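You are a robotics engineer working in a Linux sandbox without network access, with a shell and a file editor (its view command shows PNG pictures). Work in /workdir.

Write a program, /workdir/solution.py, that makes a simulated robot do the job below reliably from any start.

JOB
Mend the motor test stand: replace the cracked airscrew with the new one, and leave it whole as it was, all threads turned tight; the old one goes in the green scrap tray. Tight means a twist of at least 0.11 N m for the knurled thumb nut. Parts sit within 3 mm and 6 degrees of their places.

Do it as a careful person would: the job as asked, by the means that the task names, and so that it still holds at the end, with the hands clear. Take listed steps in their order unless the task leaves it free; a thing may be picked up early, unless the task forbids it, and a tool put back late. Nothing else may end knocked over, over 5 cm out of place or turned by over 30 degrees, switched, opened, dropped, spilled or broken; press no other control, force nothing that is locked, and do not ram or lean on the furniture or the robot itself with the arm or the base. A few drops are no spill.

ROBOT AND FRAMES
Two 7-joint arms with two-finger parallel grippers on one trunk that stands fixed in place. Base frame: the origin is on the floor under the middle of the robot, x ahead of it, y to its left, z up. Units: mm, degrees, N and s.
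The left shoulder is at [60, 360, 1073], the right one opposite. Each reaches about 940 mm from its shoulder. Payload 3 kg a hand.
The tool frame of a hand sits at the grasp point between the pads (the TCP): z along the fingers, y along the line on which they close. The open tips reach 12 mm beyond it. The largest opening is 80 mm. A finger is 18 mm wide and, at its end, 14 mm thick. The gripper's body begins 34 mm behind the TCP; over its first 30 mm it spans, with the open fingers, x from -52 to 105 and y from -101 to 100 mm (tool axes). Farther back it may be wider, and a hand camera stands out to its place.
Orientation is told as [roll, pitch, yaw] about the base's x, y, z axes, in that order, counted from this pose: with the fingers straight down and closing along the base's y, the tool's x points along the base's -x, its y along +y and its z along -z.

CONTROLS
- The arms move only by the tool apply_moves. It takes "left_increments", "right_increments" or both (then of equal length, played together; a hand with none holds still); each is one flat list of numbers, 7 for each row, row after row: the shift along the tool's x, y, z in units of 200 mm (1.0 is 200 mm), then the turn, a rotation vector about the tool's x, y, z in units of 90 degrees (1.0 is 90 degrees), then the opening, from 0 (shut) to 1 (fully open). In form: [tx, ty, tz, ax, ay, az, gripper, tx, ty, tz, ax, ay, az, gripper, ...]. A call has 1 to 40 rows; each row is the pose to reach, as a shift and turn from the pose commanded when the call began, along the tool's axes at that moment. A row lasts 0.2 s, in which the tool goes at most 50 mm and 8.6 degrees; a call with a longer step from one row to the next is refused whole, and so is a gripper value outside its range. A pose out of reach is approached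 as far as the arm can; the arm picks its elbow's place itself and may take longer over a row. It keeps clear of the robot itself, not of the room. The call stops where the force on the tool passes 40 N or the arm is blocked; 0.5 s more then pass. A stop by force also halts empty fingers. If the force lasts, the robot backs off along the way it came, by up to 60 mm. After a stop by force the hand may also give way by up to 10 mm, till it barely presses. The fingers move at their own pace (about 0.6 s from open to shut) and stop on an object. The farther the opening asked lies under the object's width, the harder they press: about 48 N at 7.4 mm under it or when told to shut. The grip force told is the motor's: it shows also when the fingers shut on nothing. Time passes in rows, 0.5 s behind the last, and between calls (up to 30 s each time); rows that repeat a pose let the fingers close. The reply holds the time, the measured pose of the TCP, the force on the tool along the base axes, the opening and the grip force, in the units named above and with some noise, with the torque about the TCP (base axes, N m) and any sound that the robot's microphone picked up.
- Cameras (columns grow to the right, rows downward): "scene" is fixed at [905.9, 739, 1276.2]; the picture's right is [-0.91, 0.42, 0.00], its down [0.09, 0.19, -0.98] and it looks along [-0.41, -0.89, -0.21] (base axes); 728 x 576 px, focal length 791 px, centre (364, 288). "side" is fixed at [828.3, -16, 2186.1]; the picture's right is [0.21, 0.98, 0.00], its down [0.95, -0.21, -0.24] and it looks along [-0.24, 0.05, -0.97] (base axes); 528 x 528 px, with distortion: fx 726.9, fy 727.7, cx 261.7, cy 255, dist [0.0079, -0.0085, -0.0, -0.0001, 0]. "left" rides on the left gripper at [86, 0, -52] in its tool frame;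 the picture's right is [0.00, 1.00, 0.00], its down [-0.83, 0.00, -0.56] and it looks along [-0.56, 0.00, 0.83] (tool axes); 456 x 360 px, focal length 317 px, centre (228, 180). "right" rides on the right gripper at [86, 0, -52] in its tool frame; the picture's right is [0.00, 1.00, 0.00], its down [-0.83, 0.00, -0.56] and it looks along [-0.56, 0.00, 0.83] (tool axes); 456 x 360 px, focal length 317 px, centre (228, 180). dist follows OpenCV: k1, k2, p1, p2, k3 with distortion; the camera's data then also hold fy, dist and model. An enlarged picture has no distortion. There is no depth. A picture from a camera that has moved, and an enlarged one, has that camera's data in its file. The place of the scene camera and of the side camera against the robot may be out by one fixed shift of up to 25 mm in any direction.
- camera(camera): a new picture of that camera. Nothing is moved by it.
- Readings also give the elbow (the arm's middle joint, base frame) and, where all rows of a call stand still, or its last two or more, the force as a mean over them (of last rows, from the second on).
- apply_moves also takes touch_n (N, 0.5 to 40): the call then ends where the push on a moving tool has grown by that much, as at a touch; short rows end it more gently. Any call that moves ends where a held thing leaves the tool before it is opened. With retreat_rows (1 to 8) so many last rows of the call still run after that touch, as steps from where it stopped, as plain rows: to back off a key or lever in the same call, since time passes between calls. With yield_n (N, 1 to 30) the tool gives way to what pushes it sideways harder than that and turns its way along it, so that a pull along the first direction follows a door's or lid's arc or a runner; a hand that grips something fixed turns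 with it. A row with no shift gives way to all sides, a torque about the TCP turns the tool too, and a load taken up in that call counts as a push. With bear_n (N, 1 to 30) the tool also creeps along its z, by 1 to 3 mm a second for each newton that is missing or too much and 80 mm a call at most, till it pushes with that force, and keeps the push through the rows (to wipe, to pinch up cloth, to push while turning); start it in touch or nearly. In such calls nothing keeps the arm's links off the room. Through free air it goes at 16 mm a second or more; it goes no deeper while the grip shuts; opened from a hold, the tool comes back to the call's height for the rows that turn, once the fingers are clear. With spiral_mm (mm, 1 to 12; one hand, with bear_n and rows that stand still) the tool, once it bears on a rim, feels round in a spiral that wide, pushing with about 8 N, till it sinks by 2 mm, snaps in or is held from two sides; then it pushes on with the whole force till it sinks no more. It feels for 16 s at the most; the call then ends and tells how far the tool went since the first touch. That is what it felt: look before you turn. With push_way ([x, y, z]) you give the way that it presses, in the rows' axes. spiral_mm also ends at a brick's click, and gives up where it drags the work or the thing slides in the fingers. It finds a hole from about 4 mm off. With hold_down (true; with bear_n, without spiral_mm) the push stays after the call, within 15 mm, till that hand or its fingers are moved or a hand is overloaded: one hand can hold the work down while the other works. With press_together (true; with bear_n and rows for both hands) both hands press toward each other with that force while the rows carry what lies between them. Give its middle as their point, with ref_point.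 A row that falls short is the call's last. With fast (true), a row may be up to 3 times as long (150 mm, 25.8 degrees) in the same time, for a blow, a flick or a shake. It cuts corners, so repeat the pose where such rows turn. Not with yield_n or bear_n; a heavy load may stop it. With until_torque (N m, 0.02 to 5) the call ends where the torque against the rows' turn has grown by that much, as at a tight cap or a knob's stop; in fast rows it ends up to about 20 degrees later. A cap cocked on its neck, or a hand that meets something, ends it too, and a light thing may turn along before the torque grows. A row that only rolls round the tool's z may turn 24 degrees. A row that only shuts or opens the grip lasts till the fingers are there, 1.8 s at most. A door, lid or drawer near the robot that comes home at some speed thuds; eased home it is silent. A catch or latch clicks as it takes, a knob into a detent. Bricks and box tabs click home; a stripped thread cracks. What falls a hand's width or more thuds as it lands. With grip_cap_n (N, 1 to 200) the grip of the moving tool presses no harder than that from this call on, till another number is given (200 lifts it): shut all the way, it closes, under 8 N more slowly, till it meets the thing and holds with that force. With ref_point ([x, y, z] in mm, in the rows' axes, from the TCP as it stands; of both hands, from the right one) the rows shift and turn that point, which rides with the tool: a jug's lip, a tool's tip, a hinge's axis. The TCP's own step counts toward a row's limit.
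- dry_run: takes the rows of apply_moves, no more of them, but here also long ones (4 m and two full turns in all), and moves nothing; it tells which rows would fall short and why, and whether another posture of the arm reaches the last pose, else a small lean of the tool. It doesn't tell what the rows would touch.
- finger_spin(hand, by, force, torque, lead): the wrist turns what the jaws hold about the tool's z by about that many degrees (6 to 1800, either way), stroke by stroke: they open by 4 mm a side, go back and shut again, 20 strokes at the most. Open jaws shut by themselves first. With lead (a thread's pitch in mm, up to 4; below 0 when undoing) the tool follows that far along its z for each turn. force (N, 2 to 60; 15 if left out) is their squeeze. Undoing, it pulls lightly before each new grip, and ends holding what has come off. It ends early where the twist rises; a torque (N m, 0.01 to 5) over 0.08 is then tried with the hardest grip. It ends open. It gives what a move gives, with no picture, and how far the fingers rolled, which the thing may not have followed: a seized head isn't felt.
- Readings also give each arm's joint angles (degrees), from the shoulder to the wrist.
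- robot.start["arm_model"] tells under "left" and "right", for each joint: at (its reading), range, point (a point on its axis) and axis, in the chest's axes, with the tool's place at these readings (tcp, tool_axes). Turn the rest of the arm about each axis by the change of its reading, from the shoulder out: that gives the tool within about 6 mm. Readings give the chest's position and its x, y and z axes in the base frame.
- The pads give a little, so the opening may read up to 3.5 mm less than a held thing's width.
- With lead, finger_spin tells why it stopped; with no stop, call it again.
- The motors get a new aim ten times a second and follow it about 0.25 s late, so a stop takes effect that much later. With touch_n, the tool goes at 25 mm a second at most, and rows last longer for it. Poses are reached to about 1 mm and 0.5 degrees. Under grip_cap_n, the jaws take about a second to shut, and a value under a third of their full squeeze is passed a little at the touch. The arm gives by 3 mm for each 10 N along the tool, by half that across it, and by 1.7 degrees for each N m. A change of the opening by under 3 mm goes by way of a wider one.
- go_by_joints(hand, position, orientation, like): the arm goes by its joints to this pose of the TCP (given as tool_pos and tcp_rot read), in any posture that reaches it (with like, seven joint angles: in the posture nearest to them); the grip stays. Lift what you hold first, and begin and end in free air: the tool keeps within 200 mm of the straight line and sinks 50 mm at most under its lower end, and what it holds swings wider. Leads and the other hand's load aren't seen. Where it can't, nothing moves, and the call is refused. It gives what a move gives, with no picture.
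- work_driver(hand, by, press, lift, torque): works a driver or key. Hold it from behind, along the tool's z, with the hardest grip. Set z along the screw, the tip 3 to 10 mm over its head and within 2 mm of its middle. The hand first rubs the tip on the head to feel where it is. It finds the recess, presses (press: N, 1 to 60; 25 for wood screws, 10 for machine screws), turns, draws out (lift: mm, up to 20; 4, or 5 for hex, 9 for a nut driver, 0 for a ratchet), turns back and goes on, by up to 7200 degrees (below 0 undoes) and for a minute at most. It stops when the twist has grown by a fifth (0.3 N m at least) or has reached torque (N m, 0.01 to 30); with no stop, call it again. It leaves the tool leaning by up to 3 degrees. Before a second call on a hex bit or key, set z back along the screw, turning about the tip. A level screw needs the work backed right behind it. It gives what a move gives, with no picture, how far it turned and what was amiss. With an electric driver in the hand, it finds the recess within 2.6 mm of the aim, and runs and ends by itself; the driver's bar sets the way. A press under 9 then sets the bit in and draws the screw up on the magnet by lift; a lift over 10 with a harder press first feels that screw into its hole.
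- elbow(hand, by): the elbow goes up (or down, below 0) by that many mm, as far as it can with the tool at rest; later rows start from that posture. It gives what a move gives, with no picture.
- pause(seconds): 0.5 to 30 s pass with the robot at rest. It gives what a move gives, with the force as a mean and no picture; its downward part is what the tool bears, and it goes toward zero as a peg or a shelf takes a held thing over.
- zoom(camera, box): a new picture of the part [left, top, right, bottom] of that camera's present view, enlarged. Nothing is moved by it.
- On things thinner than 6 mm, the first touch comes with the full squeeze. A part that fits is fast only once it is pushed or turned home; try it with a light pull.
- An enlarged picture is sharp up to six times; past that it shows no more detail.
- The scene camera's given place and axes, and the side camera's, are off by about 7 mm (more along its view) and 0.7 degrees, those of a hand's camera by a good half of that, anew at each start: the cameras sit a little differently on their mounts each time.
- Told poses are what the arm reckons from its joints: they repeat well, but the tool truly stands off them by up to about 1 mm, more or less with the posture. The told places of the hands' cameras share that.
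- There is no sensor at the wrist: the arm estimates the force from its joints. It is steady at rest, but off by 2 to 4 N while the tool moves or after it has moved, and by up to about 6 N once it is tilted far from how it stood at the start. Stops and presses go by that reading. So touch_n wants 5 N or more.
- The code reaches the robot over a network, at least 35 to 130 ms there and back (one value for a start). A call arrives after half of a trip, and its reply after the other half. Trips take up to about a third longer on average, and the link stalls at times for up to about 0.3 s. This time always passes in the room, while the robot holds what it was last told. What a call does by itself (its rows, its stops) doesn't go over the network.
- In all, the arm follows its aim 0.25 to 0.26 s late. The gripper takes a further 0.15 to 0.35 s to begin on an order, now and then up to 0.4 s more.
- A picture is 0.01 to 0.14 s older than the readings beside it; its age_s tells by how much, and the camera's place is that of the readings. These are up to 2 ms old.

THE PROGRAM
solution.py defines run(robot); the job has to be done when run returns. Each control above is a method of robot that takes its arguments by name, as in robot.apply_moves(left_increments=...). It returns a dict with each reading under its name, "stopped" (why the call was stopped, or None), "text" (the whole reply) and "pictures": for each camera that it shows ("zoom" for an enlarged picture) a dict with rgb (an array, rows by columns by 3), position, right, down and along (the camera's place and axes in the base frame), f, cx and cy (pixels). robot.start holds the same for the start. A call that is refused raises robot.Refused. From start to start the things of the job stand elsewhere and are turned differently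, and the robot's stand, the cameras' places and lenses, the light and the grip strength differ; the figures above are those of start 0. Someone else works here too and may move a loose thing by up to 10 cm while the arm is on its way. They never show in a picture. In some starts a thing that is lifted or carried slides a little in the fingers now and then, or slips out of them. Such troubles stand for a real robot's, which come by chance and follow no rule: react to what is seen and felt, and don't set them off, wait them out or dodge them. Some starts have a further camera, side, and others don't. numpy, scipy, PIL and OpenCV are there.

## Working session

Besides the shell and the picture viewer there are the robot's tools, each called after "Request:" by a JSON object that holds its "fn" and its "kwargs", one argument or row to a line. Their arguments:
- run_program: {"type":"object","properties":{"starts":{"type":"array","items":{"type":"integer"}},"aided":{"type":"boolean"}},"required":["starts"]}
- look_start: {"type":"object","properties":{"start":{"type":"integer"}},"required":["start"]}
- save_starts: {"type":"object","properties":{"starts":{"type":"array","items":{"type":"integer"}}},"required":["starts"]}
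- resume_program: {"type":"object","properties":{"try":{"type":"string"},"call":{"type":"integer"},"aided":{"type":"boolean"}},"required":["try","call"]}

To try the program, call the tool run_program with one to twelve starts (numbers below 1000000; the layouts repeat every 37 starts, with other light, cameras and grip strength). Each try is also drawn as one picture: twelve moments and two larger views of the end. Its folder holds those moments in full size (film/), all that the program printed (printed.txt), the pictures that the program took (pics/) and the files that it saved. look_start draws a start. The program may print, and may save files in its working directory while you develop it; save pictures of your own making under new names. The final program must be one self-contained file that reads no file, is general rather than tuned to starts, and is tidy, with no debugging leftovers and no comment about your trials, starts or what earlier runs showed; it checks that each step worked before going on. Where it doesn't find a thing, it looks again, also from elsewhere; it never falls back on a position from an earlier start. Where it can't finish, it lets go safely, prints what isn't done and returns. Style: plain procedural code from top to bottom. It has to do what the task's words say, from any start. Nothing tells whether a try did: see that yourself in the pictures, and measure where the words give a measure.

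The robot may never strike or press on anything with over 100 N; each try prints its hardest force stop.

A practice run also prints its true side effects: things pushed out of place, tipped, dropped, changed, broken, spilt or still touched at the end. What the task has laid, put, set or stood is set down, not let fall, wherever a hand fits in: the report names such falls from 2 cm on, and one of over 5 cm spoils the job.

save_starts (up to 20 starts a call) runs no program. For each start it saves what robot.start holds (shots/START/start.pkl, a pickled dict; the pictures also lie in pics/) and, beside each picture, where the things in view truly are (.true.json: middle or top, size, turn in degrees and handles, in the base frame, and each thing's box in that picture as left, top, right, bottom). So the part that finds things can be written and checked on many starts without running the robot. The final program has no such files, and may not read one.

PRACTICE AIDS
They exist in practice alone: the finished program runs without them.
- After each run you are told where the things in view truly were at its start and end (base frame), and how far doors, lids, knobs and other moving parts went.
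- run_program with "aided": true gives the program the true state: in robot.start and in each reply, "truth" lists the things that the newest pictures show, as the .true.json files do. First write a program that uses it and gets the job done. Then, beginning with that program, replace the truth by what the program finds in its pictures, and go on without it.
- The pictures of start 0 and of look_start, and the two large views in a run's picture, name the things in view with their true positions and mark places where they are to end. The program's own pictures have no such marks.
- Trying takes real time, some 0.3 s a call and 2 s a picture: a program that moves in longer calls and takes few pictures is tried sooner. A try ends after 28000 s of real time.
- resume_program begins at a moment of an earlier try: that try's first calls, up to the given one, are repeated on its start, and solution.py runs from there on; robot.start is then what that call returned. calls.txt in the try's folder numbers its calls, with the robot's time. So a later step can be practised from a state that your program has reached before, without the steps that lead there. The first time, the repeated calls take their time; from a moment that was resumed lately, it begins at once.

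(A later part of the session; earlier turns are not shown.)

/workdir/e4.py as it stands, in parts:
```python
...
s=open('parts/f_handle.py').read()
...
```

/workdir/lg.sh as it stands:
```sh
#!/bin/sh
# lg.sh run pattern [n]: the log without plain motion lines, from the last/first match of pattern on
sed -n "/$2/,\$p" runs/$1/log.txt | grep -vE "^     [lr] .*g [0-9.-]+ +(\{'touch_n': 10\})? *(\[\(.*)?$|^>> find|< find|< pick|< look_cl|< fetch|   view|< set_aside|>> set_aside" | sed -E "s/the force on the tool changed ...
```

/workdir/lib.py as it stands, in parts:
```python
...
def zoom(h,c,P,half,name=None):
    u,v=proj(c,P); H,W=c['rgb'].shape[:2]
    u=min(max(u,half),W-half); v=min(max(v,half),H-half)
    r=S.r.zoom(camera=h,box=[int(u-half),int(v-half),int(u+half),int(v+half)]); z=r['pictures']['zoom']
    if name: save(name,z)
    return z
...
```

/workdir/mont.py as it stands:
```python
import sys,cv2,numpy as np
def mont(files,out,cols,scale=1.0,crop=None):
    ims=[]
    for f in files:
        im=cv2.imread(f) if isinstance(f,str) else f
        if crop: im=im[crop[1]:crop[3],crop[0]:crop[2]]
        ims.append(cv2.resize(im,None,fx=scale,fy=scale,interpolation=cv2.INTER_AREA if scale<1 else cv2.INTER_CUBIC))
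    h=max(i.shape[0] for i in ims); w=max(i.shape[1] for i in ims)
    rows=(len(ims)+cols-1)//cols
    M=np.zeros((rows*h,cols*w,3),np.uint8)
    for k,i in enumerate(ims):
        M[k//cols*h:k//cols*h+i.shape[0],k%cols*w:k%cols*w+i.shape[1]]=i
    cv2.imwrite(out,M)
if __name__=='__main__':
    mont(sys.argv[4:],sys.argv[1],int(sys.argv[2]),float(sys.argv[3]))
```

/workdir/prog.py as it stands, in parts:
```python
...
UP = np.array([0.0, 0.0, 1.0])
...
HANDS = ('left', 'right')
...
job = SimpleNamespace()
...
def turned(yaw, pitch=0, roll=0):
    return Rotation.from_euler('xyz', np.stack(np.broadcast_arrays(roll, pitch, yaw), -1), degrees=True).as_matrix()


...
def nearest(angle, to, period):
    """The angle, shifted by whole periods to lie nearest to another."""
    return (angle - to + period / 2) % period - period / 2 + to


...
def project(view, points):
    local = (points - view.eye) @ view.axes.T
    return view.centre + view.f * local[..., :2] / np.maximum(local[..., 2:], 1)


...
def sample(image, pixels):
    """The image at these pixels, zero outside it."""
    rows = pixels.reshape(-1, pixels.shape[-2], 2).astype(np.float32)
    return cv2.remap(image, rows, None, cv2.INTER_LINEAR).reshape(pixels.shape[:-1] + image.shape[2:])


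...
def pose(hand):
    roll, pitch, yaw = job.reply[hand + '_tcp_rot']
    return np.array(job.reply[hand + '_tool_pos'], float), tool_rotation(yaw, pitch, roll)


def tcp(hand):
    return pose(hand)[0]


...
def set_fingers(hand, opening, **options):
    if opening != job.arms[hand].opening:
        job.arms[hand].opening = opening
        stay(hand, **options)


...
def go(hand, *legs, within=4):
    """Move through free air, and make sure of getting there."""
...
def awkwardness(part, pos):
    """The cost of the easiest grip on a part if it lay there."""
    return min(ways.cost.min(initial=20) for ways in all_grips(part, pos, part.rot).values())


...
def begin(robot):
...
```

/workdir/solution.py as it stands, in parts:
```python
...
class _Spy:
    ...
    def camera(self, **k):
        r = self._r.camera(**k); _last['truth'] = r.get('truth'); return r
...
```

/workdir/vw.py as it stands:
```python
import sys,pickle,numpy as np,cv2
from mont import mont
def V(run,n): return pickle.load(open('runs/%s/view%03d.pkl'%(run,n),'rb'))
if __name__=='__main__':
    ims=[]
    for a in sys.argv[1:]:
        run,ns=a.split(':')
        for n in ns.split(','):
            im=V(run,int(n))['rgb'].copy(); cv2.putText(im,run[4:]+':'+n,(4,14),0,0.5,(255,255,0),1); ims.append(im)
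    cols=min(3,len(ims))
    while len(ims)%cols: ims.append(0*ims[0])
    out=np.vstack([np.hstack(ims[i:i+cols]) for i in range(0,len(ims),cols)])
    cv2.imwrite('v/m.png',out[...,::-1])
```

Request:
{"fn": "run_program", "kwargs": {
  "starts": [111,112,113,114,115,116,117,118,119,120,121,122],
  "aided": true
}}

```text
start 111: the program ran to its end; ended at 631 s after 124 calls; force stops 0; side effects: none; picture: runs/028_start111/film.png
truly, at the start (base frame, mm): new airscrew middle [600.0, 20.0, 890.0], turned 0.0 degrees; spinner middle [610.0, 155.0, 998.0], turned -90.0 degrees; cracked airscrew middle [610.0, 155.0, 971.0], turned -65.0 degrees; green scrap tray top [697.0, -78.0, 872.0], turned -90.0 degrees; stick cell middle [535.0, 360.0, 906.0], turned -90.0 degrees; stick cell middle [535.0, 392.0, 906.0], turned 0.0 degrees; stick cell middle [535.0, 424.0, 906.0], turned -90.0 degrees; stick cell middle [535.0, 456.0, 906.0], turned 90.0 degrees; scrap tray middle [697.0, -78.0, 880.0], turned -90.0 degrees; brass wool ball middle [770.0, 160.0, 888.0], turned -90.0 degrees; stick cell middle [535.0, 488.0, 906.0], turned 0.0 degrees; speed controller board middle [790.0, 340.0, 882.0], turned -90.0 degrees
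truly, at the end (base frame, mm): new airscrew middle [610.0, 155.0, 971.0], turned -64.0 degrees; knurled thumb nut middle [610.0, 155.0, 984.0], turned -117.0 degrees; spinner middle [583.0, 179.0, 890.0], turned -100.0 degrees; cracked airscrew middle [687.0, -78.0, 877.0], turned 0.0 degrees; green scrap tray top [697.0, -78.0, 872.0], turned -90.0 degrees; stick cell middle [535.0, 424.0, 906.0], turned -90.0 degrees; stick cell middle [535.0, 456.0, 906.0], turned 90.0 degrees; stick cell middle [535.0, 392.0, 906.0], turned 0.0 degrees; stick cell middle [535.0, 488.0, 906.0], turned 0.0 degrees; stick cell middle [535.0, 360.0, 906.0], turned -90.0 degrees; field pack plug middle [535.0, 556.0, 900.0], turned -90.0 degrees; field pack lead middle [568.0, 586.0, 903.0]; balance lead middle [536.0, 638.0, 894.0]; field pack middle [665.0, 655.0, 882.0], turned 180.0 degrees; nut driver middle [755.0, 470.0, 877.0], turned 180.0 degrees; speed controller board middle [790.0, 340.0, 882.0], turned -90.0 degrees
truly, parts that move: temperature dial turns from 0 (shut) to 240 (open) degrees: 0 at the start, 0 to 0 on the way, 0 at the end; fume fan switch turns from -12 (shut) to 12 (open) degrees: -12 at the start, -12 to -12 on the way, -12 at the end; fan rotor turns from 0 (shut) to 360 (open) degrees: 0 at the start, 0 to 0 on the way, 0 at the end
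The spinner slipped from the fingers.
Stopped: no hand can take the spinner from where it lies. Not done: push the spinner on.
t 630.7 real 1050 views 28

start 112: the program ran to its end; ended at 616 s after 125 calls; force stops 0; side effects: none; picture: runs/028_start112/film.png
truly, at the start (base frame, mm): new airscrew middle [700.0, -80.0, 890.0], turned 0.0 degrees; spinner middle [710.0, 55.0, 998.0], turned -90.0 degrees; cracked airscrew middle [710.0, 55.0, 971.0], turned -65.0 degrees; green scrap tray top [783.0, -165.0, 872.0], turned 95.0 degrees; stick cell middle [635.0, 260.0, 906.0], turned -90.0 degrees; stick cell middle [635.0, 292.0, 906.0], turned 0.0 degrees; stick cell middle [635.0, 324.0, 906.0], turned -90.0 degrees; stick cell middle [635.0, 356.0, 906.0], turned 90.0 degrees; stick cell middle [635.0, 388.0, 906.0], turned 0.0 degrees; stick cell middle [635.0, 420.0, 906.0], turned -90.0 degrees; scrap tray middle [783.0, -165.0, 880.0], turned 95.0 degrees; field pack plug middle [635.0, 456.0, 900.0], turned -90.0 degrees
truly, at the end (base frame, mm): new airscrew middle [710.0, 55.0, 971.0], turned -65.0 degrees; spinner middle [710.0, 55.0, 998.0], turned -91.0 degrees; cracked airscrew middle [791.0, -165.0, 877.0], turned 5.0 degrees; green scrap tray top [783.0, -165.0, 872.0], turned 95.0 degrees; stick cell middle [635.0, 420.0, 906.0], turned -90.0 degrees; stick cell middle [635.0, 388.0, 906.0], turned 0.0 degrees; field pack plug middle [635.0, 456.0, 900.0], turned -90.0 degrees; stick cell middle [635.0, 356.0, 906.0], turned 90.0 degrees; balance plug middle [635.0, 490.0, 897.0], turned -90.0 degrees; stick cell middle [635.0, 324.0, 906.0], turned -90.0 degrees; balance lead middle [636.0, 538.0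, 894.0]; stick cell middle [635.0, 292.0, 906.0], turned 0.0 degrees; field pack lead middle [668.0, 486.0, 903.0]; stick cell middle [635.0, 260.0, 906.0], turned -90.0 degrees; field pack middle [765.0, 555.0, 882.0], turned 180.0 degrees
truly, parts that move: temperature dial turns from 0 (shut) to 240 (open) degrees: 0 at the start, 0 to 0 on the way, 0 at the end; fume fan switch turns from -12 (shut) to 12 (open) degrees: -12 at the start, -12 to -12 on the way, -12 at the end; fan rotor turns from 0 (shut) to 360 (open) degrees: 0 at the start, 0 to 0 on the way, 0 at the end
The stand is mended.
t 616.0 real 1031 views 27

start 113: the program ran to its end; ended at 627 s after 126 calls; force stops 0; side effects: none; picture: runs/028_start113/film.png
truly, at the start (base frame, mm): new airscrew middle [700.0, -80.0, 890.0], turned 0.0 degrees; spinner middle [710.0, 55.0, 998.0], turned -90.0 degrees; cracked airscrew middle [710.0, 55.0, 971.0], turned -65.0 degrees; green scrap tray top [742.0, -168.0, 872.0], turned -90.0 degrees; stick cell middle [635.0, 260.0, 906.0], turned -90.0 degrees; stick cell middle [635.0, 292.0, 906.0], turned 0.0 degrees; stick cell middle [635.0, 324.0, 906.0], turned -90.0 degrees; stick cell middle [635.0, 356.0, 906.0], turned 90.0 degrees; stick cell middle [635.0, 388.0, 906.0], turned 0.0 degrees; brass wool ball middle [870.0, 60.0, 888.0], turned -90.0 degrees; speed controller board middle [890.0, 240.0, 882.0], turned -90.0 degrees
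truly, at the end (base frame, mm): new airscrew middle [710.0, 55.0, 971.0], turned -65.0 degrees; spinner middle [710.0, 55.0, 998.0], turned -90.0 degrees; cracked airscrew middle [742.0, -167.0, 877.0], turned 0.0 degrees; green scrap tray top [742.0, -168.0, 872.0], turned -90.0 degrees; stick cell middle [635.0, 292.0, 906.0], turned 0.0 degrees
truly, parts that move: temperature dial turns from 0 (shut) to 240 (open) degrees: 0 at the start, 0 to 0 on the way, 0 at the end; fan rotor turns from 0 (shut) to 360 (open) degrees: 0 at the start, 0 to 0 on the way, 0 at the end; fume fan switch turns from -12 (shut) to 12 (open) degrees: -12 at the start, -12 to -12 on the way, -12 at the end
The stand is mended.
t 626.9 real 1075 views 28

start 114: the program ran to its end; ended at 668 s after 141 calls; force stops 0; side effects: none; picture: runs/028_start114/film.png
truly, at the start (base frame, mm): new airscrew middle [600.0, -30.0, 890.0], turned 0.0 degrees; spinner middle [610.0, 105.0, 998.0], turned -90.0 degrees; cracked airscrew middle [610.0, 105.0, 971.0], turned -65.0 degrees; green scrap tray top [630.0, -102.0, 872.0], turned -89.0 degrees; stick cell middle [535.0, 310.0, 906.0], turned -90.0 degrees; stick cell middle [535.0, 342.0, 906.0], turned 0.0 degrees; stick cell middle [535.0, 374.0, 906.0], turned -90.0 degrees; stick cell middle [535.0, 406.0, 906.0], turned 90.0 degrees
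truly, at the end (base frame, mm): new airscrew middle [610.0, 105.0, 971.0], turned -65.0 degrees; spinner middle [610.0, 105.0, 998.0], turned -89.0 degrees; cracked airscrew middle [627.0, -102.0, 877.0], turned 1.0 degrees; green scrap tray top [630.0, -102.0, 872.0], turned -89.0 degrees; stick cell middle [535.0, 438.0, 906.0], turned 0.0 degrees; stick cell middle [535.0, 406.0, 906.0], turned 90.0 degrees; stick cell middle [535.0, 470.0, 906.0], turned -90.0 degrees; stick cell middle [535.0, 374.0, 906.0], turned -90.0 degrees; stick cell middle [535.0, 342.0, 906.0], turned 0.0 degrees; field pack plug middle [535.0, 506.0, 900.0], turned -90.0 degrees; balance plug middle [535.0, 540.0, 897.0], turned -90.0 degrees; field pack lead middle [568.0, 536.0, 903.0]; balance lead middle [536.0, 588.0, 894.0]; field pack middle [665.0, 605.0, 882.0], turned 180.0 degrees; nut driver middle [755.0, 420.0, 877.0], turned 180.0 degrees; scrap tray middle [630.0, -102.0, 880.0], turned -89.0 degrees
truly, parts that move: fume fan switch turns from -12 (shut) to 12 (open) degrees: -12 at the start, -12 to -12 on the way, -12 at the end; fan rotor turns from 0 (shut) to 360 (open) degrees: 0 at the start, 0 to 0 on the way, 0 at the end
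The thumb nut slipped from the fingers.
The stand is mended.
t 667.9 real 1183 views 30

start 115: the program ran to its end; ended at 825 s after 183 calls; force stops 0; side effects: none; picture: runs/028_start115/film.png
truly, at the start (base frame, mm): new airscrew middle [600.0, -80.0, 890.0], turned 0.0 degrees; spinner middle [610.0, 55.0, 998.0], turned -90.0 degrees; cracked airscrew middle [610.0, 55.0, 971.0], turned -65.0 degrees; green scrap tray top [706.0, -169.0, 872.0], turned -81.0 degrees; stick cell middle [535.0, 260.0, 906.0], turned -90.0 degrees; stick cell middle [535.0, 292.0, 906.0], turned 0.0 degrees; stick cell middle [535.0, 324.0, 906.0], turned -90.0 degrees; scrap tray middle [706.0, -169.0, 880.0], turned -81.0 degrees; speed controller board middle [790.0, 240.0, 882.0], turned -90.0 degrees; brass wool ball middle [770.0, 60.0, 888.0], turned -90.0 degrees; nut driver middle [755.0, 370.0, 877.0], turned 180.0 degrees; solder reel middle [850.0, 145.0, 880.0], turned -90.0 degrees; soldering iron middle [849.0, 60.0, 907.0], turned -90.0 degrees; temperature dial middle [961.0, 206.0, 948.0], turned to 0.0 degrees (shut 0.0, open 240.0); soldering station switch middle [961.0, 254.0, 944.0], turned to -12.0 degrees (shut -12.0, open 12.0); soldering iron stand middle [835.0, 60.0, 889.0], turned -90.0 degrees
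truly, at the end (base frame, mm): new airscrew middle [610.0, 55.0, 971.0], turned -64.0 degrees; spinner middle [610.0, 55.0, 998.0], turned -110.0 degrees; cracked airscrew middle [712.0, -171.0, 877.0], turned 9.0 degrees; green scrap tray top [706.0, -170.0, 872.0], turned -81.0 degrees; stick cell middle [535.0, 324.0, 906.0], turned -90.0 degrees; stick cell middle [535.0, 292.0, 906.0], turned 0.0 degrees; stick cell middle [535.0, 260.0, 906.0], turned -90.0 degrees; nut driver middle [755.0, 370.0, 877.0], turned 180.0 degrees; scrap tray middle [706.0, -170.0, 880.0], turned -81.0 degrees
truly, parts that move: temperature dial turns from 0 (shut) to 240 (open) degrees: 0 at the start, 0 to 0 on the way, 0 at the end; soldering station switch turns from -12 (shut) to 12 (open) degrees: -12 at the start, -12 to -12 on the way, -12 at the end; fan rotor turns from 0 (shut) to 360 (open) degrees: 0 at the start, 0 to 0 on the way, 0 at the end; fume fan switch turns from -12 (shut) to 12 (open) degrees: -12 at the start, -12 to -12 on the way, -12 at the end
The stand is mended.
t 824.5 real 1410 views 40

start 116: the program ran to its end; ended at 620 s after 127 calls; force stops 0; side effects: none; picture: runs/028_start116/film.png
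truly, at the start (base frame, mm): new airscrew middle [650.0, -130.0, 890.0], turned 0.0 degrees; spinner middle [660.0, 5.0, 998.0], turned -90.0 degrees; cracked airscrew middle [660.0, 5.0, 971.0], turned -65.0 degrees; green scrap tray top [642.0, -232.0, 872.0], turned -95.0 degrees; stick cell middle [585.0, 210.0, 906.0], turned -90.0 degrees; stick cell middle [585.0, 242.0, 906.0], turned 0.0 degrees; stick cell middle [585.0, 274.0, 906.0], turned -90.0 degrees; stick cell middle [585.0, 306.0, 906.0], turned 90.0 degrees; stick cell middle [585.0, 338.0, 906.0], turned 0.0 degrees; stick cell middle [585.0, 370.0, 906.0], turned -90.0 degrees; scrap tray middle [642.0, -232.0, 880.0], turned -95.0 degrees; speed controller board middle [840.0, 190.0, 882.0], turned -90.0 degrees; field pack plug middle [585.0, 406.0, 900.0], turned -90.0 degrees; field pack lead middle [618.0, 436.0, 903.0]; brass wool ball middle [820.0, 10.0, 888.0], turned -90.0 degrees; nut driver middle [805.0, 320.0, 877.0], turned 180.0 degrees
truly, at the end (base frame, mm): new airscrew middle [660.0, 5.0, 971.0], turned -65.0 degrees; spinner middle [660.0, 5.0, 998.0], turned -90.0 degrees; cracked airscrew middle [652.0, -233.0, 877.0], turned -6.0 degrees; green scrap tray top [641.0, -232.0, 872.0], turned -95.0 degrees; stick cell middle [585.0, 338.0, 906.0], turned 0.0 degrees; stick cell middle [585.0, 306.0, 906.0], turned 90.0 degrees; stick cell middle [585.0, 274.0, 906.0], turned -90.0 degrees; stick cell middle [585.0, 242.0, 906.0], turned 0.0 degrees; stick cell middle [585.0, 210.0, 906.0], turned -90.0 degrees; scrap tray middle [641.0, -232.0, 880.0], turned -95.0 degrees; nut driver middle [805.0, 320.0, 877.0], turned 180.0 degrees
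truly, parts that move: temperature dial turns from 0 (shut) to 240 (open) degrees: 0 at the start, 0 to 0 on the way, 0 at the end; fume fan switch turns from -12 (shut) to 12 (open) degrees: -12 at the start, -12 to -12 on the way, -12 at the end; fan rotor turns from 0 (shut) to 360 (open) degrees: 0 at the start, 0 to 0 on the way, 0 at the end
The stand is mended.
t 619.9 real 1029 views 28

start 117: the program ran to its end; ended at 600 s after 122 calls; force stops 0; side effects: none; picture: runs/028_start117/film.png
truly, at the start (base frame, mm): new airscrew middle [700.0, 70.0, 890.0], turned 0.0 degrees; spinner middle [710.0, 205.0, 998.0], turned -90.0 degrees; cracked airscrew middle [710.0, 205.0, 971.0], turned -65.0 degrees; green scrap tray top [705.0, -41.0, 872.0], turned -93.0 degrees; stick cell middle [635.0, 410.0, 906.0], turned -90.0 degrees; stick cell middle [635.0, 442.0, 906.0], turned 0.0 degrees
truly, at the end (base frame, mm): new airscrew middle [710.0, 205.0, 971.0], turned -65.0 degrees; spinner middle [710.0, 205.0, 998.0], turned -91.0 degrees; cracked airscrew middle [705.0, -41.0, 877.0], turned -3.0 degrees; green scrap tray top [705.0, -41.0, 872.0], turned -93.0 degrees; stick cell middle [635.0, 442.0, 906.0], turned 0.0 degrees; stick cell middle [635.0, 410.0, 906.0], turned -90.0 degrees; stick cell middle [635.0, 474.0, 906.0], turned -90.0 degrees; stick cell middle [635.0, 506.0, 906.0], turned 90.0 degrees; stick cell middle [635.0, 538.0, 906.0], turned 0.0 degrees; stick cell middle [635.0, 570.0, 906.0], turned -90.0 degrees; field pack plug middle [635.0, 606.0, 900.0], turned -90.0 degrees; balance plug middle [635.0, 640.0, 897.0], turned -90.0 degrees; field pack lead middle [668.0, 636.0, 903.0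]; balance lead middle [636.0, 688.0, 894.0]
truly, parts that move: fume fan switch turns from -12 (shut) to 12 (open) degrees: -12 at the start, -12 to -12 on the way, -12 at the end; fan rotor turns from 0 (shut) to 360 (open) degrees: 0 at the start, 0 to 0 on the way, 0 at the end
The stand is mended.
t 600.1 real 1033 views 27

start 118: the program ran to its end; ended at 647 s after 136 calls; force stops 0; side effects: none; picture: runs/028_start118/film.png
truly, at the start (base frame, mm): new airscrew middle [700.0, -30.0, 890.0], turned 0.0 degrees; spinner middle [710.0, 105.0, 998.0], turned -90.0 degrees; cracked airscrew middle [710.0, 105.0, 971.0], turned -65.0 degrees; green scrap tray top [710.0, -145.0, 872.0], turned -85.0 degrees; stick cell middle [635.0, 310.0, 906.0], turned -90.0 degrees; stick cell middle [635.0, 342.0, 906.0], turned 0.0 degrees; stick cell middle [635.0, 374.0, 906.0], turned -90.0 degrees; stick cell middle [635.0, 406.0, 906.0], turned 90.0 degrees; scrap tray middle [710.0, -145.0, 880.0], turned -85.0 degrees; stick cell middle [635.0, 438.0, 906.0], turned 0.0 degrees; stick cell middle [635.0, 470.0, 906.0], turned -90.0 degrees
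truly, at the end (base frame, mm): new airscrew middle [710.0, 105.0, 971.0], turned -65.0 degrees; spinner middle [710.0, 105.0, 998.0], turned -91.0 degrees; cracked airscrew middle [713.0, -144.0, 877.0], turned -175.0 degrees; green scrap tray top [710.0, -145.0, 872.0], turned -85.0 degrees; stick cell middle [635.0, 438.0, 906.0], turned 0.0 degrees; stick cell middle [635.0, 406.0, 906.0], turned 90.0 degrees; stick cell middle [635.0, 470.0, 906.0], turned -90.0 degrees; stick cell middle [635.0, 374.0, 906.0], turned -90.0 degrees; stick cell middle [635.0, 342.0, 906.0], turned 0.0 degrees; field pack plug middle [635.0, 506.0, 900.0], turned -90.0 degrees; stick cell middle [635.0, 310.0, 906.0], turned -90.0 degrees; balance plug middle [635.0, 540.0, 897.0], turned -90.0 degrees; field pack lead middle [668.0, 536.0, 903.0]; balance lead middle [636.0, 588.0, 894.0]; field pack middle [765.0, 605.0, 882.0], turned 180.0 degrees
truly, parts that move: fume fan switch turns from -12 (shut) to 12 (open) degrees: -12 at the start, -12 to -12 on the way, -12 at the end; fan rotor turns from 0 (shut) to 360 (open) degrees: 0 at the start, 0 to 0 on the way, 0 at the end
The stand is mended.
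t 646.9 real 1077 views 31

start 119: the program ran to its end; ended at 668 s after 136 calls; force stops 0; side effects: none; picture: runs/028_start119/film.png
truly, at the start (base frame, mm): new airscrew middle [750.0, 20.0, 890.0], turned 0.0 degrees; spinner middle [760.0, 155.0, 998.0], turned -90.0 degrees; cracked airscrew middle [760.0, 155.0, 971.0], turned -65.0 degrees; green scrap tray top [846.0, -54.0, 872.0], turned -89.0 degrees; stick cell middle [685.0, 360.0, 906.0], turned -90.0 degrees; stick cell middle [685.0, 392.0, 906.0], turned 0.0 degrees; stick cell middle [685.0, 424.0, 906.0], turned -90.0 degrees; stick cell middle [685.0, 456.0, 906.0], turned 90.0 degrees; stick cell middle [685.0, 488.0, 906.0], turned 0.0 degrees
truly, at the end (base frame, mm): new airscrew middle [760.0, 155.0, 971.0], turned -66.0 degrees; spinner middle [760.0, 155.0, 998.0], turned -94.0 degrees; cracked airscrew middle [852.0, -56.0, 877.0], turned -180.0 degrees; green scrap tray top [846.0, -54.0, 872.0], turned -89.0 degrees; stick cell middle [685.0, 424.0, 906.0], turned -90.0 degrees; stick cell middle [685.0, 456.0, 906.0], turned 90.0 degrees; stick cell middle [685.0, 392.0, 906.0], turned 0.0 degrees; stick cell middle [685.0, 488.0, 906.0], turned 0.0 degrees; stick cell middle [685.0, 360.0, 906.0], turned -90.0 degrees; stick cell middle [685.0, 520.0, 906.0], turned -90.0 degrees; field pack plug middle [685.0, 556.0, 900.0], turned -90.0 degrees; balance plug middle [685.0, 590.0, 897.0], turned -90.0 degrees; field pack lead middle [718.0, 586.0, 903.0]; balance lead middle [686.0, 638.0, 894.0]
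truly, parts that move: fume fan switch turns from -12 (shut) to 12 (open) degrees: -12 at the start, -12 to -12 on the way, -12 at the end; fan rotor turns from 0 (shut) to 360 (open) degrees: 0 at the start, 0 to 0 on the way, 0 at the end
The stand is mended.
t 667.8 real 1178 views 29

start 120: the program ran to its end; ended at 610 s after 122 calls; force stops 0; side effects: none; picture: runs/028_start120/film.png
truly, at the start (base frame, mm): new airscrew middle [700.0, 20.0, 890.0], turned 0.0 degrees; spinner middle [710.0, 155.0, 998.0], turned -90.0 degrees; cracked airscrew middle [710.0, 155.0, 971.0], turned -65.0 degrees; green scrap tray top [730.0, -68.0, 872.0], turned -97.0 degrees; stick cell middle [635.0, 360.0, 906.0], turned -90.0 degrees; stick cell middle [635.0, 392.0, 906.0], turned 0.0 degrees; stick cell middle [635.0, 424.0, 906.0], turned -90.0 degrees; stick cell middle [635.0, 456.0, 906.0], turned 90.0 degrees; stick cell middle [635.0, 488.0, 906.0], turned 0.0 degrees; stick cell middle [635.0, 520.0, 906.0], turned -90.0 degrees; field pack plug middle [635.0, 556.0, 900.0], turned -90.0 degrees; balance plug middle [635.0, 590.0, 897.0], turned -90.0 degrees; field pack lead middle [668.0, 586.0, 903.0]; balance lead middle [636.0, 638.0, 894.0]
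truly, at the end (base frame, mm): new airscrew middle [710.0, 155.0, 971.0], turned -65.0 degrees; spinner middle [710.0, 155.0, 998.0], turned -90.0 degrees; cracked airscrew middle [726.0, -71.0, 877.0], turned -6.0 degrees; green scrap tray top [730.0, -68.0, 872.0], turned -97.0 degrees; stick cell middle [635.0, 424.0, 906.0], turned -90.0 degrees; stick cell middle [635.0, 456.0, 906.0], turned 90.0 degrees; stick cell middle [635.0, 392.0, 906.0], turned 0.0 degrees; stick cell middle [635.0, 488.0, 906.0], turned 0.0 degrees; stick cell middle [635.0, 360.0, 906.0], turned -90.0 degrees; stick cell middle [635.0, 520.0, 906.0], turned -90.0 degrees; field pack plug middle [635.0, 556.0, 900.0], turned -90.0 degrees; balance plug middle [635.0, 590.0, 897.0], turned -90.0 degrees; field pack lead middle [668.0, 586.0, 903.0]; balance lead middle [636.0, 638.0, 894.0]
truly, parts that move: temperature dial turns from 0 (shut) to 240 (open) degrees: 0 at the start, 0 to 0 on the way, 0 at the end; fume fan switch turns from -12 (shut) to 12 (open) degrees: -12 at the start, -12 to -12 on the way, -12 at the end; fan rotor turns from 0 (shut) to 360 (open) degrees: 0 at the start, 0 to 0 on the way, 0 at the end
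The stand is mended.
t 609.7 real 1002 views 27

start 121: the program ran to its end; ended at 646 s after 134 calls; force stops 0; side effects: none; picture: runs/028_start121/film.png
truly, at the start (base frame, mm): new airscrew middle [750.0, 20.0, 890.0], turned 0.0 degrees; spinner middle [760.0, 155.0, 998.0], turned -90.0 degrees; cracked airscrew middle [760.0, 155.0, 971.0], turned -65.0 degrees; green scrap tray top [795.0, -86.0, 872.0], turned -91.0 degrees; scrap tray middle [795.0, -86.0, 880.0], turned -91.0 degrees; stick cell middle [685.0, 360.0, 906.0], turned -90.0 degrees
truly, at the end (base frame, mm): new airscrew middle [760.0, 155.0, 971.0], turned -65.0 degrees; spinner middle [760.0, 155.0, 998.0], turned -93.0 degrees; cracked airscrew middle [798.0, -93.0, 877.0], turned 0.0 degrees; green scrap tray top [795.0, -89.0, 872.0], turned -90.0 degrees; stick cell middle [685.0, 424.0, 906.0], turned -90.0 degrees; stick cell middle [685.0, 456.0, 906.0], turned 90.0 degrees; stick cell middle [685.0, 392.0, 906.0], turned 0.0 degrees; stick cell middle [685.0, 488.0, 906.0], turned 0.0 degrees; stick cell middle [685.0, 360.0, 906.0], turned -90.0 degrees; stick cell middle [685.0, 520.0, 906.0], turned -90.0 degrees; field pack plug middle [685.0, 556.0, 900.0], turned -90.0 degrees; balance plug middle [685.0, 590.0, 897.0], turned -90.0 degrees; field pack lead middle [718.0, 586.0, 903.0]; balance lead middle [686.0, 638.0, 894.0]
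truly, parts that move: fume fan switch turns from -12 (shut) to 12 (open) degrees: -12 at the start, -12 to -12 on the way, -12 at the end; fan rotor turns from 0 (shut) to 360 (open) degrees: 0 at the start, 0 to 0 on the way, 0 at the end
The stand is mended.
t 645.8 real 1122 views 29

start 122: the program ran to its end; ended at 647 s after 135 calls; force stops 0; side effects: none; picture: runs/028_start122/film.png
truly, at the start (base frame, mm): new airscrew middle [750.0, -30.0, 890.0], turned 0.0 degrees; spinner middle [760.0, 105.0, 998.0], turned -90.0 degrees; cracked airscrew middle [760.0, 105.0, 971.0], turned -65.0 degrees; green scrap tray top [808.0, -111.0, 872.0], turned -87.0 degrees; stick cell middle [685.0, 310.0, 906.0], turned -90.0 degrees; stick cell middle [685.0, 342.0, 906.0], turned 0.0 degrees; stick cell middle [685.0, 374.0, 906.0], turned -90.0 degrees; stick cell middle [685.0, 406.0, 906.0], turned 90.0 degrees; stick cell middle [685.0, 438.0, 906.0], turned 0.0 degrees; stick cell middle [685.0, 470.0, 906.0], turned -90.0 degrees; field pack plug middle [685.0, 506.0, 900.0], turned -90.0 degrees; scrap tray middle [808.0, -111.0, 880.0], turned -87.0 degrees
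truly, at the end (base frame, mm): new airscrew middle [759.0, 105.0, 971.0], turned -65.0 degrees; spinner middle [760.0, 105.0, 998.0], turned -90.0 degrees; cracked airscrew middle [800.0, -114.0, 877.0], turned -177.0 degrees; green scrap tray top [808.0, -111.0, 872.0], turned -86.0 degrees; stick cell middle [685.0, 438.0, 906.0], turned 0.0 degrees; stick cell middle [685.0, 406.0, 906.0], turned 90.0 degrees; stick cell middle [685.0, 470.0, 906.0], turned -90.0 degrees; stick cell middle [685.0, 374.0, 906.0], turned -90.0 degrees; stick cell middle [685.0, 342.0, 906.0], turned 0.0 degrees; field pack plug middle [685.0, 506.0, 900.0], turned -90.0 degrees; stick cell middle [685.0, 310.0, 906.0], turned -90.0 degrees; balance plug middle [685.0, 540.0, 897.0], turned -90.0 degrees; balance lead middle [686.0, 588.0, 894.0]; field pack lead middle [718.0, 536.0, 903.0]
truly, parts that move: temperature dial turns from 0 (shut) to 240 (open) degrees: 0 at the start, 0 to 0 on the way, 0 at the end; fume fan switch turns from -12 (shut) to 12 (open) degrees: -12 at the start, -12 to -12 on the way, -12 at the end; fan rotor turns from 0 (shut) to 360 (open) degrees: 0 at the start, 0 to 0 on the way, 0 at the end
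The stand is mended.
t 646.7 real 1117 views 29
```

```bash
cd /workdir; ./lg.sh 028_start111 ">> fit_spinner" 30 220; echo ------; grep -E "^>>|^  <|STATE" runs/028_start115/log.txt | grep -vE "find|measure_load|calib|stand_in" | cut -c1-150 | sed -n 1,200p | grep -nE "STATE|False|None" | head -40
```

```text
>> fit_spinner
>> fetch spinner ([610.1 155.  990.9],R(-0.0,1.00))
>> pick spinner {hand=left cost=0.15 pick=G(y-140 p0 l0 s0 c0.07) put=G(y-140 p0 l0 s0 c0.07)}
  < confirm view26 spinner -> True @[670.8 265.5 879.9] R(-0.0,1.00)
  < reach_down left spinner G(y-140 p0 l0 s0 c0.07) -> True @[670.8 265.5 879.9] R(-0.0,1.00)
     l 587.6 [671.3, 264.9, 882.2] [0.1, 0.4, -140.0] j-3,26,12 o 27.2 g 36.9 {'grip_cap_n': 40}  
  load [ 0.  -0.7  2.3] tilt -0.0 yaw -0.0
>> slide_on left G(y-140 p0 l0 s0 c0.07) 14
STATE 7 fit_spinner 594.7
>> fit_spinner
  < spot (view27,view28) spinner -> True @[578.7 177.8 894. ] R(18.9,-0.28)
   truth [583. 179. 890.] rel [-27.1  24.   22.1] -100.0 tilt 105
>> fetch spinner ([610.1 155.  990.9],R(-0.0,1.00))
>> uncover spinner
  < uncover -> False @[578.7 177.8 894. ] R(18.9,-0.28)
  < stopover spinner ([610.1 155.  990.9],R(-0.0,1.00)) -> (inf,None,None) @[578.7 177.8 894. ] R(18.9,-0.28)
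>> pick spinner None
END [610.1 155.  867.9] 115.38888896008332 {'left': array([ 88.6,   2.8, -56.6]), 'right': array([ 87. ,   0.9, -49.9])}
------
3:STATE 1 take_off_spinner 39.0
15:  < set_aside -> None
17:STATE 2 take_off_nut 74.2
29:  < set_aside -> None
31:STATE 3 scrap_old_airscrew 314.6
46:STATE 4 fit_new_airscrew 347.5
59:STATE 5 fit_nut 386.4
73:STATE 6 fit_spinner 581.9
77:  < confirm view26 spinner -> False @[660.4 174.5 879.5] R(-0.0,1.00)
78:  < look_closely left spinner G(y-110 p0 l0 s0 c0.04) -> False @[660.4 174.5 879.5] R(-0.0,1.00)
79:  < pick -> False @[660.4 174.5 879.5] R(-0.0,1.00)
80:  < fetch -> None @[660.4 174.5 879.5] R(-0.0,1.00)
81:  < fit_spinner -> False
82:STATE 7 fit_spinner 589.8
93:  < swing_airscrew -> None
95:  < fetch -> None @[587.5 143.5 879.5] R(-0.0,1.00)
96:  < fit_spinner -> False
97:STATE 8 fit_spinner 665.5
111:  < set_aside -> None
112:STATE 9 fit_nut 704.6
115:  < swing_airscrew -> None
116:  < fit_nut -> False
117:STATE 10 fit_nut 724.3
128:  < fit_spinner -> False
129:STATE 11 fit_spinner 785.6
```

```bash
cd /workdir; python3 vw.py 028_start111:26,27,28
```

```text
(no output)
```

View /workdir/v/m.png

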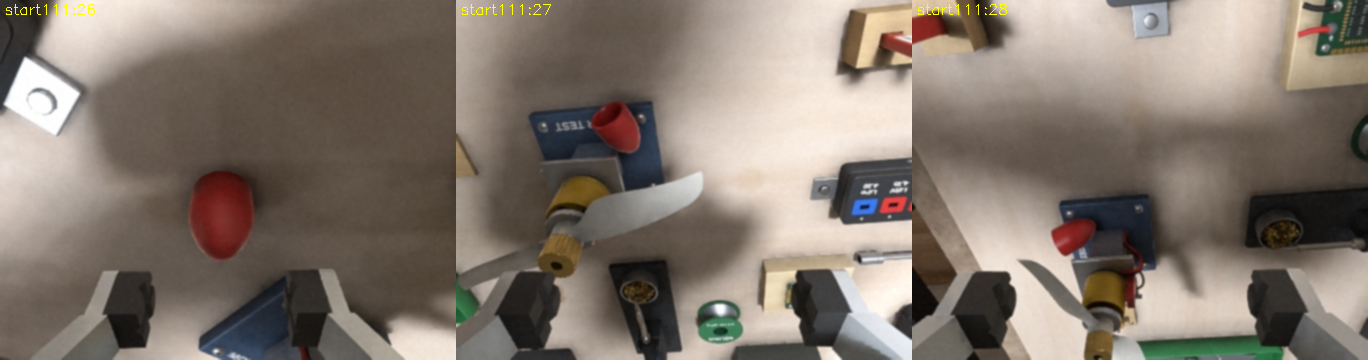

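```bash
cd /workdir; sed -n '/>> slide_on left G(y-140/,/STATE 7/p' runs/028_start111/log.txt | cut -c1-260; echo; ./lg.sh 028_start115 "STATE 7" 60 170
```

```text
>> slide_on left G(y-140 p0 l0 s0 c0.07) 14
     l 594.7 [644.0, 217.1, 1014.1] [0.3, -0.2, -140.0] F [1.7, 1.1, -0.4] j-2,12,17 o 36.8 g 0.1   
     l 594.7 [644.0, 217.1, 1014.1] [0.3, -0.2, -140.0] F [1.7, 1.1, -0.4] j-2,12,17 o 36.8 g 0.1   
STATE 7 fit_spinner 594.7

STATE 7 fit_spinner 589.8
>> fit_spinner
  < spot (view27,view28) spinner -> True @[587.5 143.5 879.5] R(-0.0,1.00)
   truth [587. 142. 886.] rel [-23.   87.3  18.5] -95.0 tilt 0
>> fetch spinner ([610.   54.7 990.5],R(-0.0,1.00))
>> uncover spinner
>> swing_airscrew 159.94
>> grasp_nut
  < confirm view29 thumb nut -> True @[609.9  55.2 984. ] R(114.9,1.00)
  < reach_down left thumb nut G(y-65 p0 l0 s0 c0.00) -> True @[610.   54.7 984. ] R(114.9,1.00)
  < grasp_nut -> G(y-65 p0 l0 s0 c0.00)
     l 613.0 [609.5, 54.4, 991.5] [-0.2, 0.0, -64.9] j11,19,19 o 37.0 g 0.1 {'grip_cap_n': 200}  
     l 649.7 [609.7, 55.1, 992.7] [-0.2, -0.1, -65.0] j12,19,18 o 30.6 g 0.1 {'hand': 'left', 'by': -360, 'force': 30, 'torque': 0.4, 'lead': -1.0} ['fingers rolled: -360
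     l 655.7 [585.1, 119.9, 978.6] [0.2, 0.0, -65.5] j8,11,17 o 35.6 g 0.1 {'touch_n': 8}  
  < swing_airscrew -> None
  < uncover -> True @[587.5 143.5 879.5] R(-0.0,1.00)
  < fit_spinner -> False
STATE 8 fit_spinner 665.5
>> fit_spinner
  < spot (view30,view31) new airscrew -> True @[609.9  56.4 971. ] R(158.9,1.00)
   truth [610.  54. 971.] rel [  0.   -0.7 103.5] -21.0 tilt 0
>> fetch spinner ([610.   54.7 990.5],R(-0.0,1.00))
>> pick spinner {hand=left cost=0.75 pick=G(y-110 p-15 l-15 s0 c0.39) put=G(y-110 p-15 l-15 s0 c0.36)}
  < confirm view32 spinner -> True @[587.  142.1 879.5] R(-0.0,1.00)
  < reach_down left spinner G(y-110 p-15 l-15 s0 c0.39) -> True @[587.  142.1 879.5] R(-0.0,1.00)
     l 692.0 [586.5, 142.1, 882.8] [0.3, -15.4, -110.0] j5,20,14 o 27.1 g 35.9 {'grip_cap_n': 40}  
  load [1.  0.4 3.1] tilt -0.0 yaw -0.0
>> set_down left [660.  154.7 879.5] R(-0.0,1.00) G(y-125 p-15 l-15 s0 c0.37)
     l 701.0 [659.9, 154.3, 883.0] [-0.1, -14.7, -125.0] j3,31,13 o 27.1 g 35.8 {'touch_n': 6} ["stopped in row 14 (left hand): touch
  < confirm view33 spinner -> True @[660.1 154.5 879.5] R(-0.0,1.00)
  < set_down -> True
STATE 9 fit_nut 704.6
>> fit_nut
>> swing_airscrew 114.94
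     l 714.6 [545.5, 84.3, 978.1] [0.2, 0.0, -21.2] j17,8,12 o 36.1 g 0.0 {'touch_n': 8}  
  < swing_airscrew -> None
  < fit_nut -> False
STATE 10 fit_nut 724.3
>> fit_nut
  < spot (view34,view35) new airscrew -> True @[610.4  56.  971. ] R(115.9,1.00)
   truth [610.  55. 971.] rel [  0.    0.3 103.5] -64.0 tilt 0
>> grasp_nut
  < confirm view36 thumb nut -> True @[610.   54.5 984. ] R(114.9,1.00)
  < reach_down left thumb nut G(y-65 p0 l0 s0 c0.00) -> True @[610.   54.7 984. ] R(114.9,1.00)
  < grasp_nut -> G(y-65 p0 l0 s0 c0.00)
     l 747.3 [610.4, 54.5, 991.3] [0.0, 0.2, -64.8] j17,19,13 o 36.3 g 0.1 {'grip_cap_n': 200}  
     l 784.0 [610.0, 54.7, 990.4] [0.0, 0.1, -70.4] j14,19,15 o 29.7 g 0.1 {'hand': 'left', 'by': 900, 'force': 15, 'torque': 0.2, 'lead': 1.0} ['fingers rolled: 364.0', 
  < is_seated left thumb nut -> True @[610.1  54.7 983.3] R(114.9,1.00)
  < is_seated left new airscrew -> True @[610.5  54.9 970.3] R(115.9,1.00)
  < fit_nut -> True
  < fit_spinner -> False
STATE 11 fit_spinner 785.6
>> fit_spinner
>> fetch spinner ([610.   54.7 990.5],R(-0.0,1.00))
>> pick spinner {hand=left cost=0.23 pick=G(y-155 p0 l0 s0 c0.14) put=G(y-155 p0 l0 s0 c0.09)}
  < confirm view39 spinner -> True @[660.4 154.5 879.5] R(-0.0,1.00)
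  < reach_down left spinner G(y-155 p0 l0 s0 c0.14) -> True @[660.4 154.5 879.5] R(-0.0,1.00)
     l 801.0 [660.7, 154.2, 881.3] [-0.1, 0.0, -154.9] j1,30,18 o 26.8 g 35.6 {'grip_cap_n': 40}  
  load [-0.2 -0.4  1.8] tilt -0.0 yaw -0.0
>> slide_on left G(y-155 p0 l0 s0 c0.09) 14
```

```bash
cd /workdir; cat off3.py; cat > off5.py <<'E'
import pickle,sys,time,numpy as np
from types import SimpleNamespace
import prog as P
from prog import *
np.set_printoptions(suppress=True,precision=1,linewidth=200)
def load(run,f):
    d=pickle.load(open('runs/%s/%s.pkl'%(run,f),'rb'))
    R=SimpleNamespace(start={'chest position':[0,0,1073.1],'left_tcp_rot':[0,0,0],'right_tcp_rot':[0,0,0],'left_tool_pos':[600,300,1200],'right_tool_pos':[600,-300,1200]})
    begin(R)
    for k in ('bench','blade_yaw','main_hand','tight'): setattr(job,k,d[k])
    job.survey=[(SimpleNamespace(**v),m) for v,m in d['survey']]
    for t in job.things+job.fixtures: vars(t).update(d['things'][t.name])
    for h in HANDS: vars(job.arms[h]).update(d['arms'][h])
E
cat > m1.py <<'E'
from off5 import *
load('028_start111','st07'); S=job.stand.pos
print(S,job.blade_yaw,[(t.name,t.known) for t in job.things])
sp=job.spinner; sp.known=True; rot0=job.new.rot
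for r in (36,46,56,70):
  print('r',r)
  for a in range(0,360,45):
    row=[]
    for h in (0,45,90,135):
      sp.pos=S+turned(a)@[r,0,14+(7 if r<50 else 0)]; sp.rot=turned(a+h,106); c=[]
      for turn in (0,-45,45,90):
        job.new.rot=turned(turn)@rot0; c.append(awkwardness(sp,sp.pos))
      row.append('%4.1f/%4.1f'%(c[0],min(c)))
    print('  a',a,*row)
E
time python3 m1.py
```

```text
import pickle,time,glob,os,sys,numpy as np,cv2
import prog as P
from prog import *
from vw import V
np.set_printoptions(suppress=True,precision=1,linewidth=200)
def mk(run,n):
    d=V(run,n); v=SimpleNamespace(**d); v.rgb=d['rgb'].astype(np.float32); v.edges=edge_map(v.rgb); return v
def fresh(): begin(SimpleNamespace(start=pickle.load(open('shots/0/start.pkl','rb'))))
def tr(v,name): return next((t for t in getattr(v,'truth',None) or [] if name in t['name']),None)
def setup(run,ns=(4,5,6,7,8,11)):
    fresh()
    vs=[mk(run,n) for n in ns]
    job.bench=vs[-1].bench; setstand(vs[-1].stand); job.main_hand='left'; job.blade_yaw=-65
    job.survey=[(v,bare_bench(v)) for v in vs]
    for p in (job.old,job.nut,job.spinner): p.pos,p.rot,p.known=stand_point(p.seat),turned(-65),True
    spot(vs[-1:],job.new); spot(vs[-1:],job.tray)
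    return vs
def setstand(o):
    for f in job.fixtures: f.pos,f.known=o,True
    job.peg.pos=o+[-10,-135,0]
[610.1 155.  867.9] 115.38888896008332 [('cracked airscrew', True), ('new airscrew', True), ('spinner', False), ('thumb nut', True), ('scrap tray', np.True_)]
r 36
  a 0 20.0/20.0 20.0/20.0 20.0/20.0 20.0/20.0
  a 45 20.0/20.0 20.0/20.0 20.0/20.0 20.0/20.0
  a 90 20.0/20.0 20.0/20.0 20.0/20.0 20.0/20.0
  a 135 20.0/20.0 20.0/20.0 20.0/20.0 20.0/20.0
  a 180 20.0/20.0 20.0/20.0 20.0/20.0 20.0/20.0
  a 225 20.0/20.0 20.0/20.0 20.0/20.0 20.0/20.0
  a 270 20.0/20.0 20.0/20.0 20.0/20.0 20.0/20.0
  a 315 20.0/20.0 20.0/20.0 20.0/20.0 20.0/20.0
r 46
  a 0 20.0/20.0 20.0/20.0 20.0/20.0 20.0/20.0
  a 45  5.2/ 5.2 20.0/20.0 20.0/20.0 20.0/20.0
  a 90 20.0/20.0 20.0/20.0 20.0/20.0 20.0/20.0
  a 135 20.0/ 4.5 20.0/20.0 20.0/20.0 20.0/20.0
  a 180  5.0/ 4.5 20.0/20.0 20.0/20.0 20.0/20.0
  a 225  5.3/ 5.3 20.0/20.0 20.0/20.0 20.0/20.0
  a 270 20.0/ 5.4 20.0/20.0 20.0/20.0 20.0/20.0
  a 315 20.0/20.0 20.0/20.0 20.0/20.0 20.0/20.0
r 56
  a 0 20.0/20.0 20.0/20.0 20.0/20.0 20.0/20.0
  a 45 20.0/20.0 20.0/20.0 20.0/20.0 20.0/20.0
  a 90 20.0/20.0 20.0/20.0 20.0/20.0 20.0/20.0
  a 135 20.0/20.0 20.0/20.0 20.0/20.0 20.0/20.0
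  a 180 20.0/20.0 20.0/20.0 20.0/20.0 20.0/20.0
  a 225 20.0/20.0 20.0/20.0 20.0/20.0 20.0/20.0
  a 270 20.0/20.0 20.0/20.0 20.0/20.0 20.0/20.0
  a 315 20.0/20.0 20.0/20.0 20.0/20.0 20.0/20.0
r 70
  a 0  2.8/ 2.2  3.4/ 3.4 20.0/20.0 20.0/ 5.3
  a 45  1.7/ 1.7  5.3/ 3.0 20.0/20.0  4.7/ 4.7
  a 90 20.0/ 1.2 20.0/ 3.1 20.0/20.0 20.0/ 5.0
  a 135 20.0/ 1.3 20.0/ 3.6 20.0/20.0 20.0/ 4.7
  a 180  2.8/ 2.1  3.8/ 3.8 20.0/20.0 20.0/ 5.3
  a 225  2.0/ 2.0  6.0/ 4.1 20.0/20.0  5.1/ 5.1
  a 270 20.0/ 2.7 20.0/ 4.0 20.0/20.0 20.0/ 5.3
  a 315 20.0/ 2.1 20.0/ 3.3 20.0/20.0 20.0/ 5.4
real	0m24.971s
user	0m19.440s
sys	0m1.562s
```

```bash
cd /workdir; cat prog.py > solution.py; cat >> solution.py <<'E'

import pickle
def run(robot):
    begin(robot)
    out=[]
    cam=robot.start['pictures']['scene']; eye=np.array(cam['position']); along=np.array(cam['along'])
    p=eye+430*along; p[2]=eye[2]-30
    head=np.degrees(np.arctan2(*(p-eye)[1::-1]))
    for yaw,pitch in ((head+90,0),(head,0),(head+180,0)):
        go('left',(p,30,nearest(yaw,-65,360),pitch),within=20)
        set_fingers('left',45)
        pic=robot.camera(camera='scene')['pictures']['scene']
        v=SimpleNamespace(eye=np.array(pic['position']),axes=np.array([pic['right'],pic['down'],pic['along']]),f=pic['f'],centre=np.array([pic['cx'],pic['cy']]))
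        c=project(v,tcp('left')+55*UP)
        z=robot.zoom(camera='scene',box=[int(max(0,c[0]-230)),int(max(0,c[1]-170)),int(min(727,c[0]+230)),int(c[1]+150)])['pictures']['zoom']
        out.append((dict(z),pose('left')))
    pickle.dump(out,open('hand.pkl','wb'))
E
```

```text
(no output)
```

Request:
{"fn": "run_program", "kwargs": {
  "starts": [0],
  "aided": true
}}

```text
start 0: the program ran to its end; ended at 14 s after 11 calls; force stops 0; side effects: none; picture: runs/029_start0/film.png
truly, at the start (base frame, mm): new airscrew middle [600.0, 20.0, 890.0], turned 0.0 degrees; spinner middle [610.0, 155.0, 998.0], turned -90.0 degrees; cracked airscrew middle [610.0, 155.0, 971.0], turned -65.0 degrees; green scrap tray top [697.0, -78.0, 872.0], turned -90.0 degrees; scrap tray middle [697.0, -78.0, 880.0], turned -90.0 degrees; speed controller board middle [790.0, 340.0, 882.0], turned -90.0 degrees; brass wool ball middle [770.0, 160.0, 888.0], turned -90.0 degrees
truly, at the end (base frame, mm): new airscrew middle [600.0, 20.0, 890.0], turned 0.0 degrees; spinner middle [610.0, 155.0, 998.0], turned -90.0 degrees; cracked airscrew middle [610.0, 155.0, 971.0], turned -65.0 degrees; green scrap tray top [697.0, -78.0, 872.0], turned -90.0 degrees; scrap tray middle [697.0, -78.0, 880.0], turned -90.0 degrees; speed controller board middle [790.0, 340.0, 882.0], turned -90.0 degrees; soldering station switch middle [961.0, 354.0, 944.0], turned to -12.0 degrees (shut -12.0, open 12.0); temperature dial middle [961.0, 306.0, 948.0], turned to 0.0 degrees (shut 0.0, open 240.0); nut driver middle [755.0, 470.0, 877.0], turned 180.0 degrees; pitch stick middle [918.0, 506.0, 928.0], turned to -0.0 degrees (shut 0.0, open 27.0);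 solder reel middle [850.0, 245.0, 880.0], turned -90.0 degrees; brass wool ball middle [770.0, 160.0, 888.0], turned -90.0 degrees; flight battery middle [815.0, 541.0, 883.0], turned 91.0 degrees; roll gimbal middle [918.0, 506.0, 904.0], turned to 0.0 degrees (shut 0.0, open 25.0); soldering iron middle [849.0, 160.0, 907.0], turned -90.0 degrees; soldering station middle [980.0, 320.0, 904.0], turned -90.0 degrees
truly, parts that move: soldering station switch turns from -12 (shut) to 12 (open) degrees: -12 at the start, -12 to -12 on the way, -12 at the end; temperature dial turns from 0 (shut) to 240 (open) degrees: 0 at the start, 0 to 0 on the way, 0 at the end; pitch stick turns from 0 (shut) to 27 (open) degrees: -0 at the start, -0 to -0 on the way, -0 at the end; roll gimbal turns from 0 (shut) to 25 (open) degrees: 0 at the start, 0 to 0 on the way, 0 at the end
```

```bash
cd /workdir; cat > hv.py <<'E'
from off5 import *
import cv2
out=pickle.load(open('runs/029_start0/hand.pkl','rb')); ims=[]
for k,(pic,(pos,rot)) in enumerate(out):
    v=SimpleNamespace(eye=np.array(pic['position']),axes=np.array([pic['right'],pic['down'],pic['along']]),f=pic['f'],centre=np.array([pic['cx'],pic['cy']]))
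    a=np.arange(-130,130,0.4); z=np.arange(-140,30,0.4); A,Z=np.meshgrid(a,z)
    L=np.stack([A,0*A,Z],-1) if k!=1 else np.stack([0*A,A,Z],-1)
    im=sample(np.asarray(pic['rgb']),project(v,pos+L@rot.T)).copy()
    for t in range(-120,121,20):
        c=int((t+130)/0.4); im[::4,c]=(255,255,0); cv2.putText(im,str(t),(c-12,420),0,0.35,(255,0,0))
    for t in range(-120,21,20):
        c=int((t+140)/0.4); im[c,::4]=(255,255,0); cv2.putText(im,str(t),(0,c),0,0.35,(255,0,0))
    ims.append(im)
cv2.imwrite('v/m.png',np.vstack([np.hstack(ims[:2]),np.hstack([ims[2],0*ims[2]])])[...,::-1])
E
python3 hv.py
```

```text
(no output)
```

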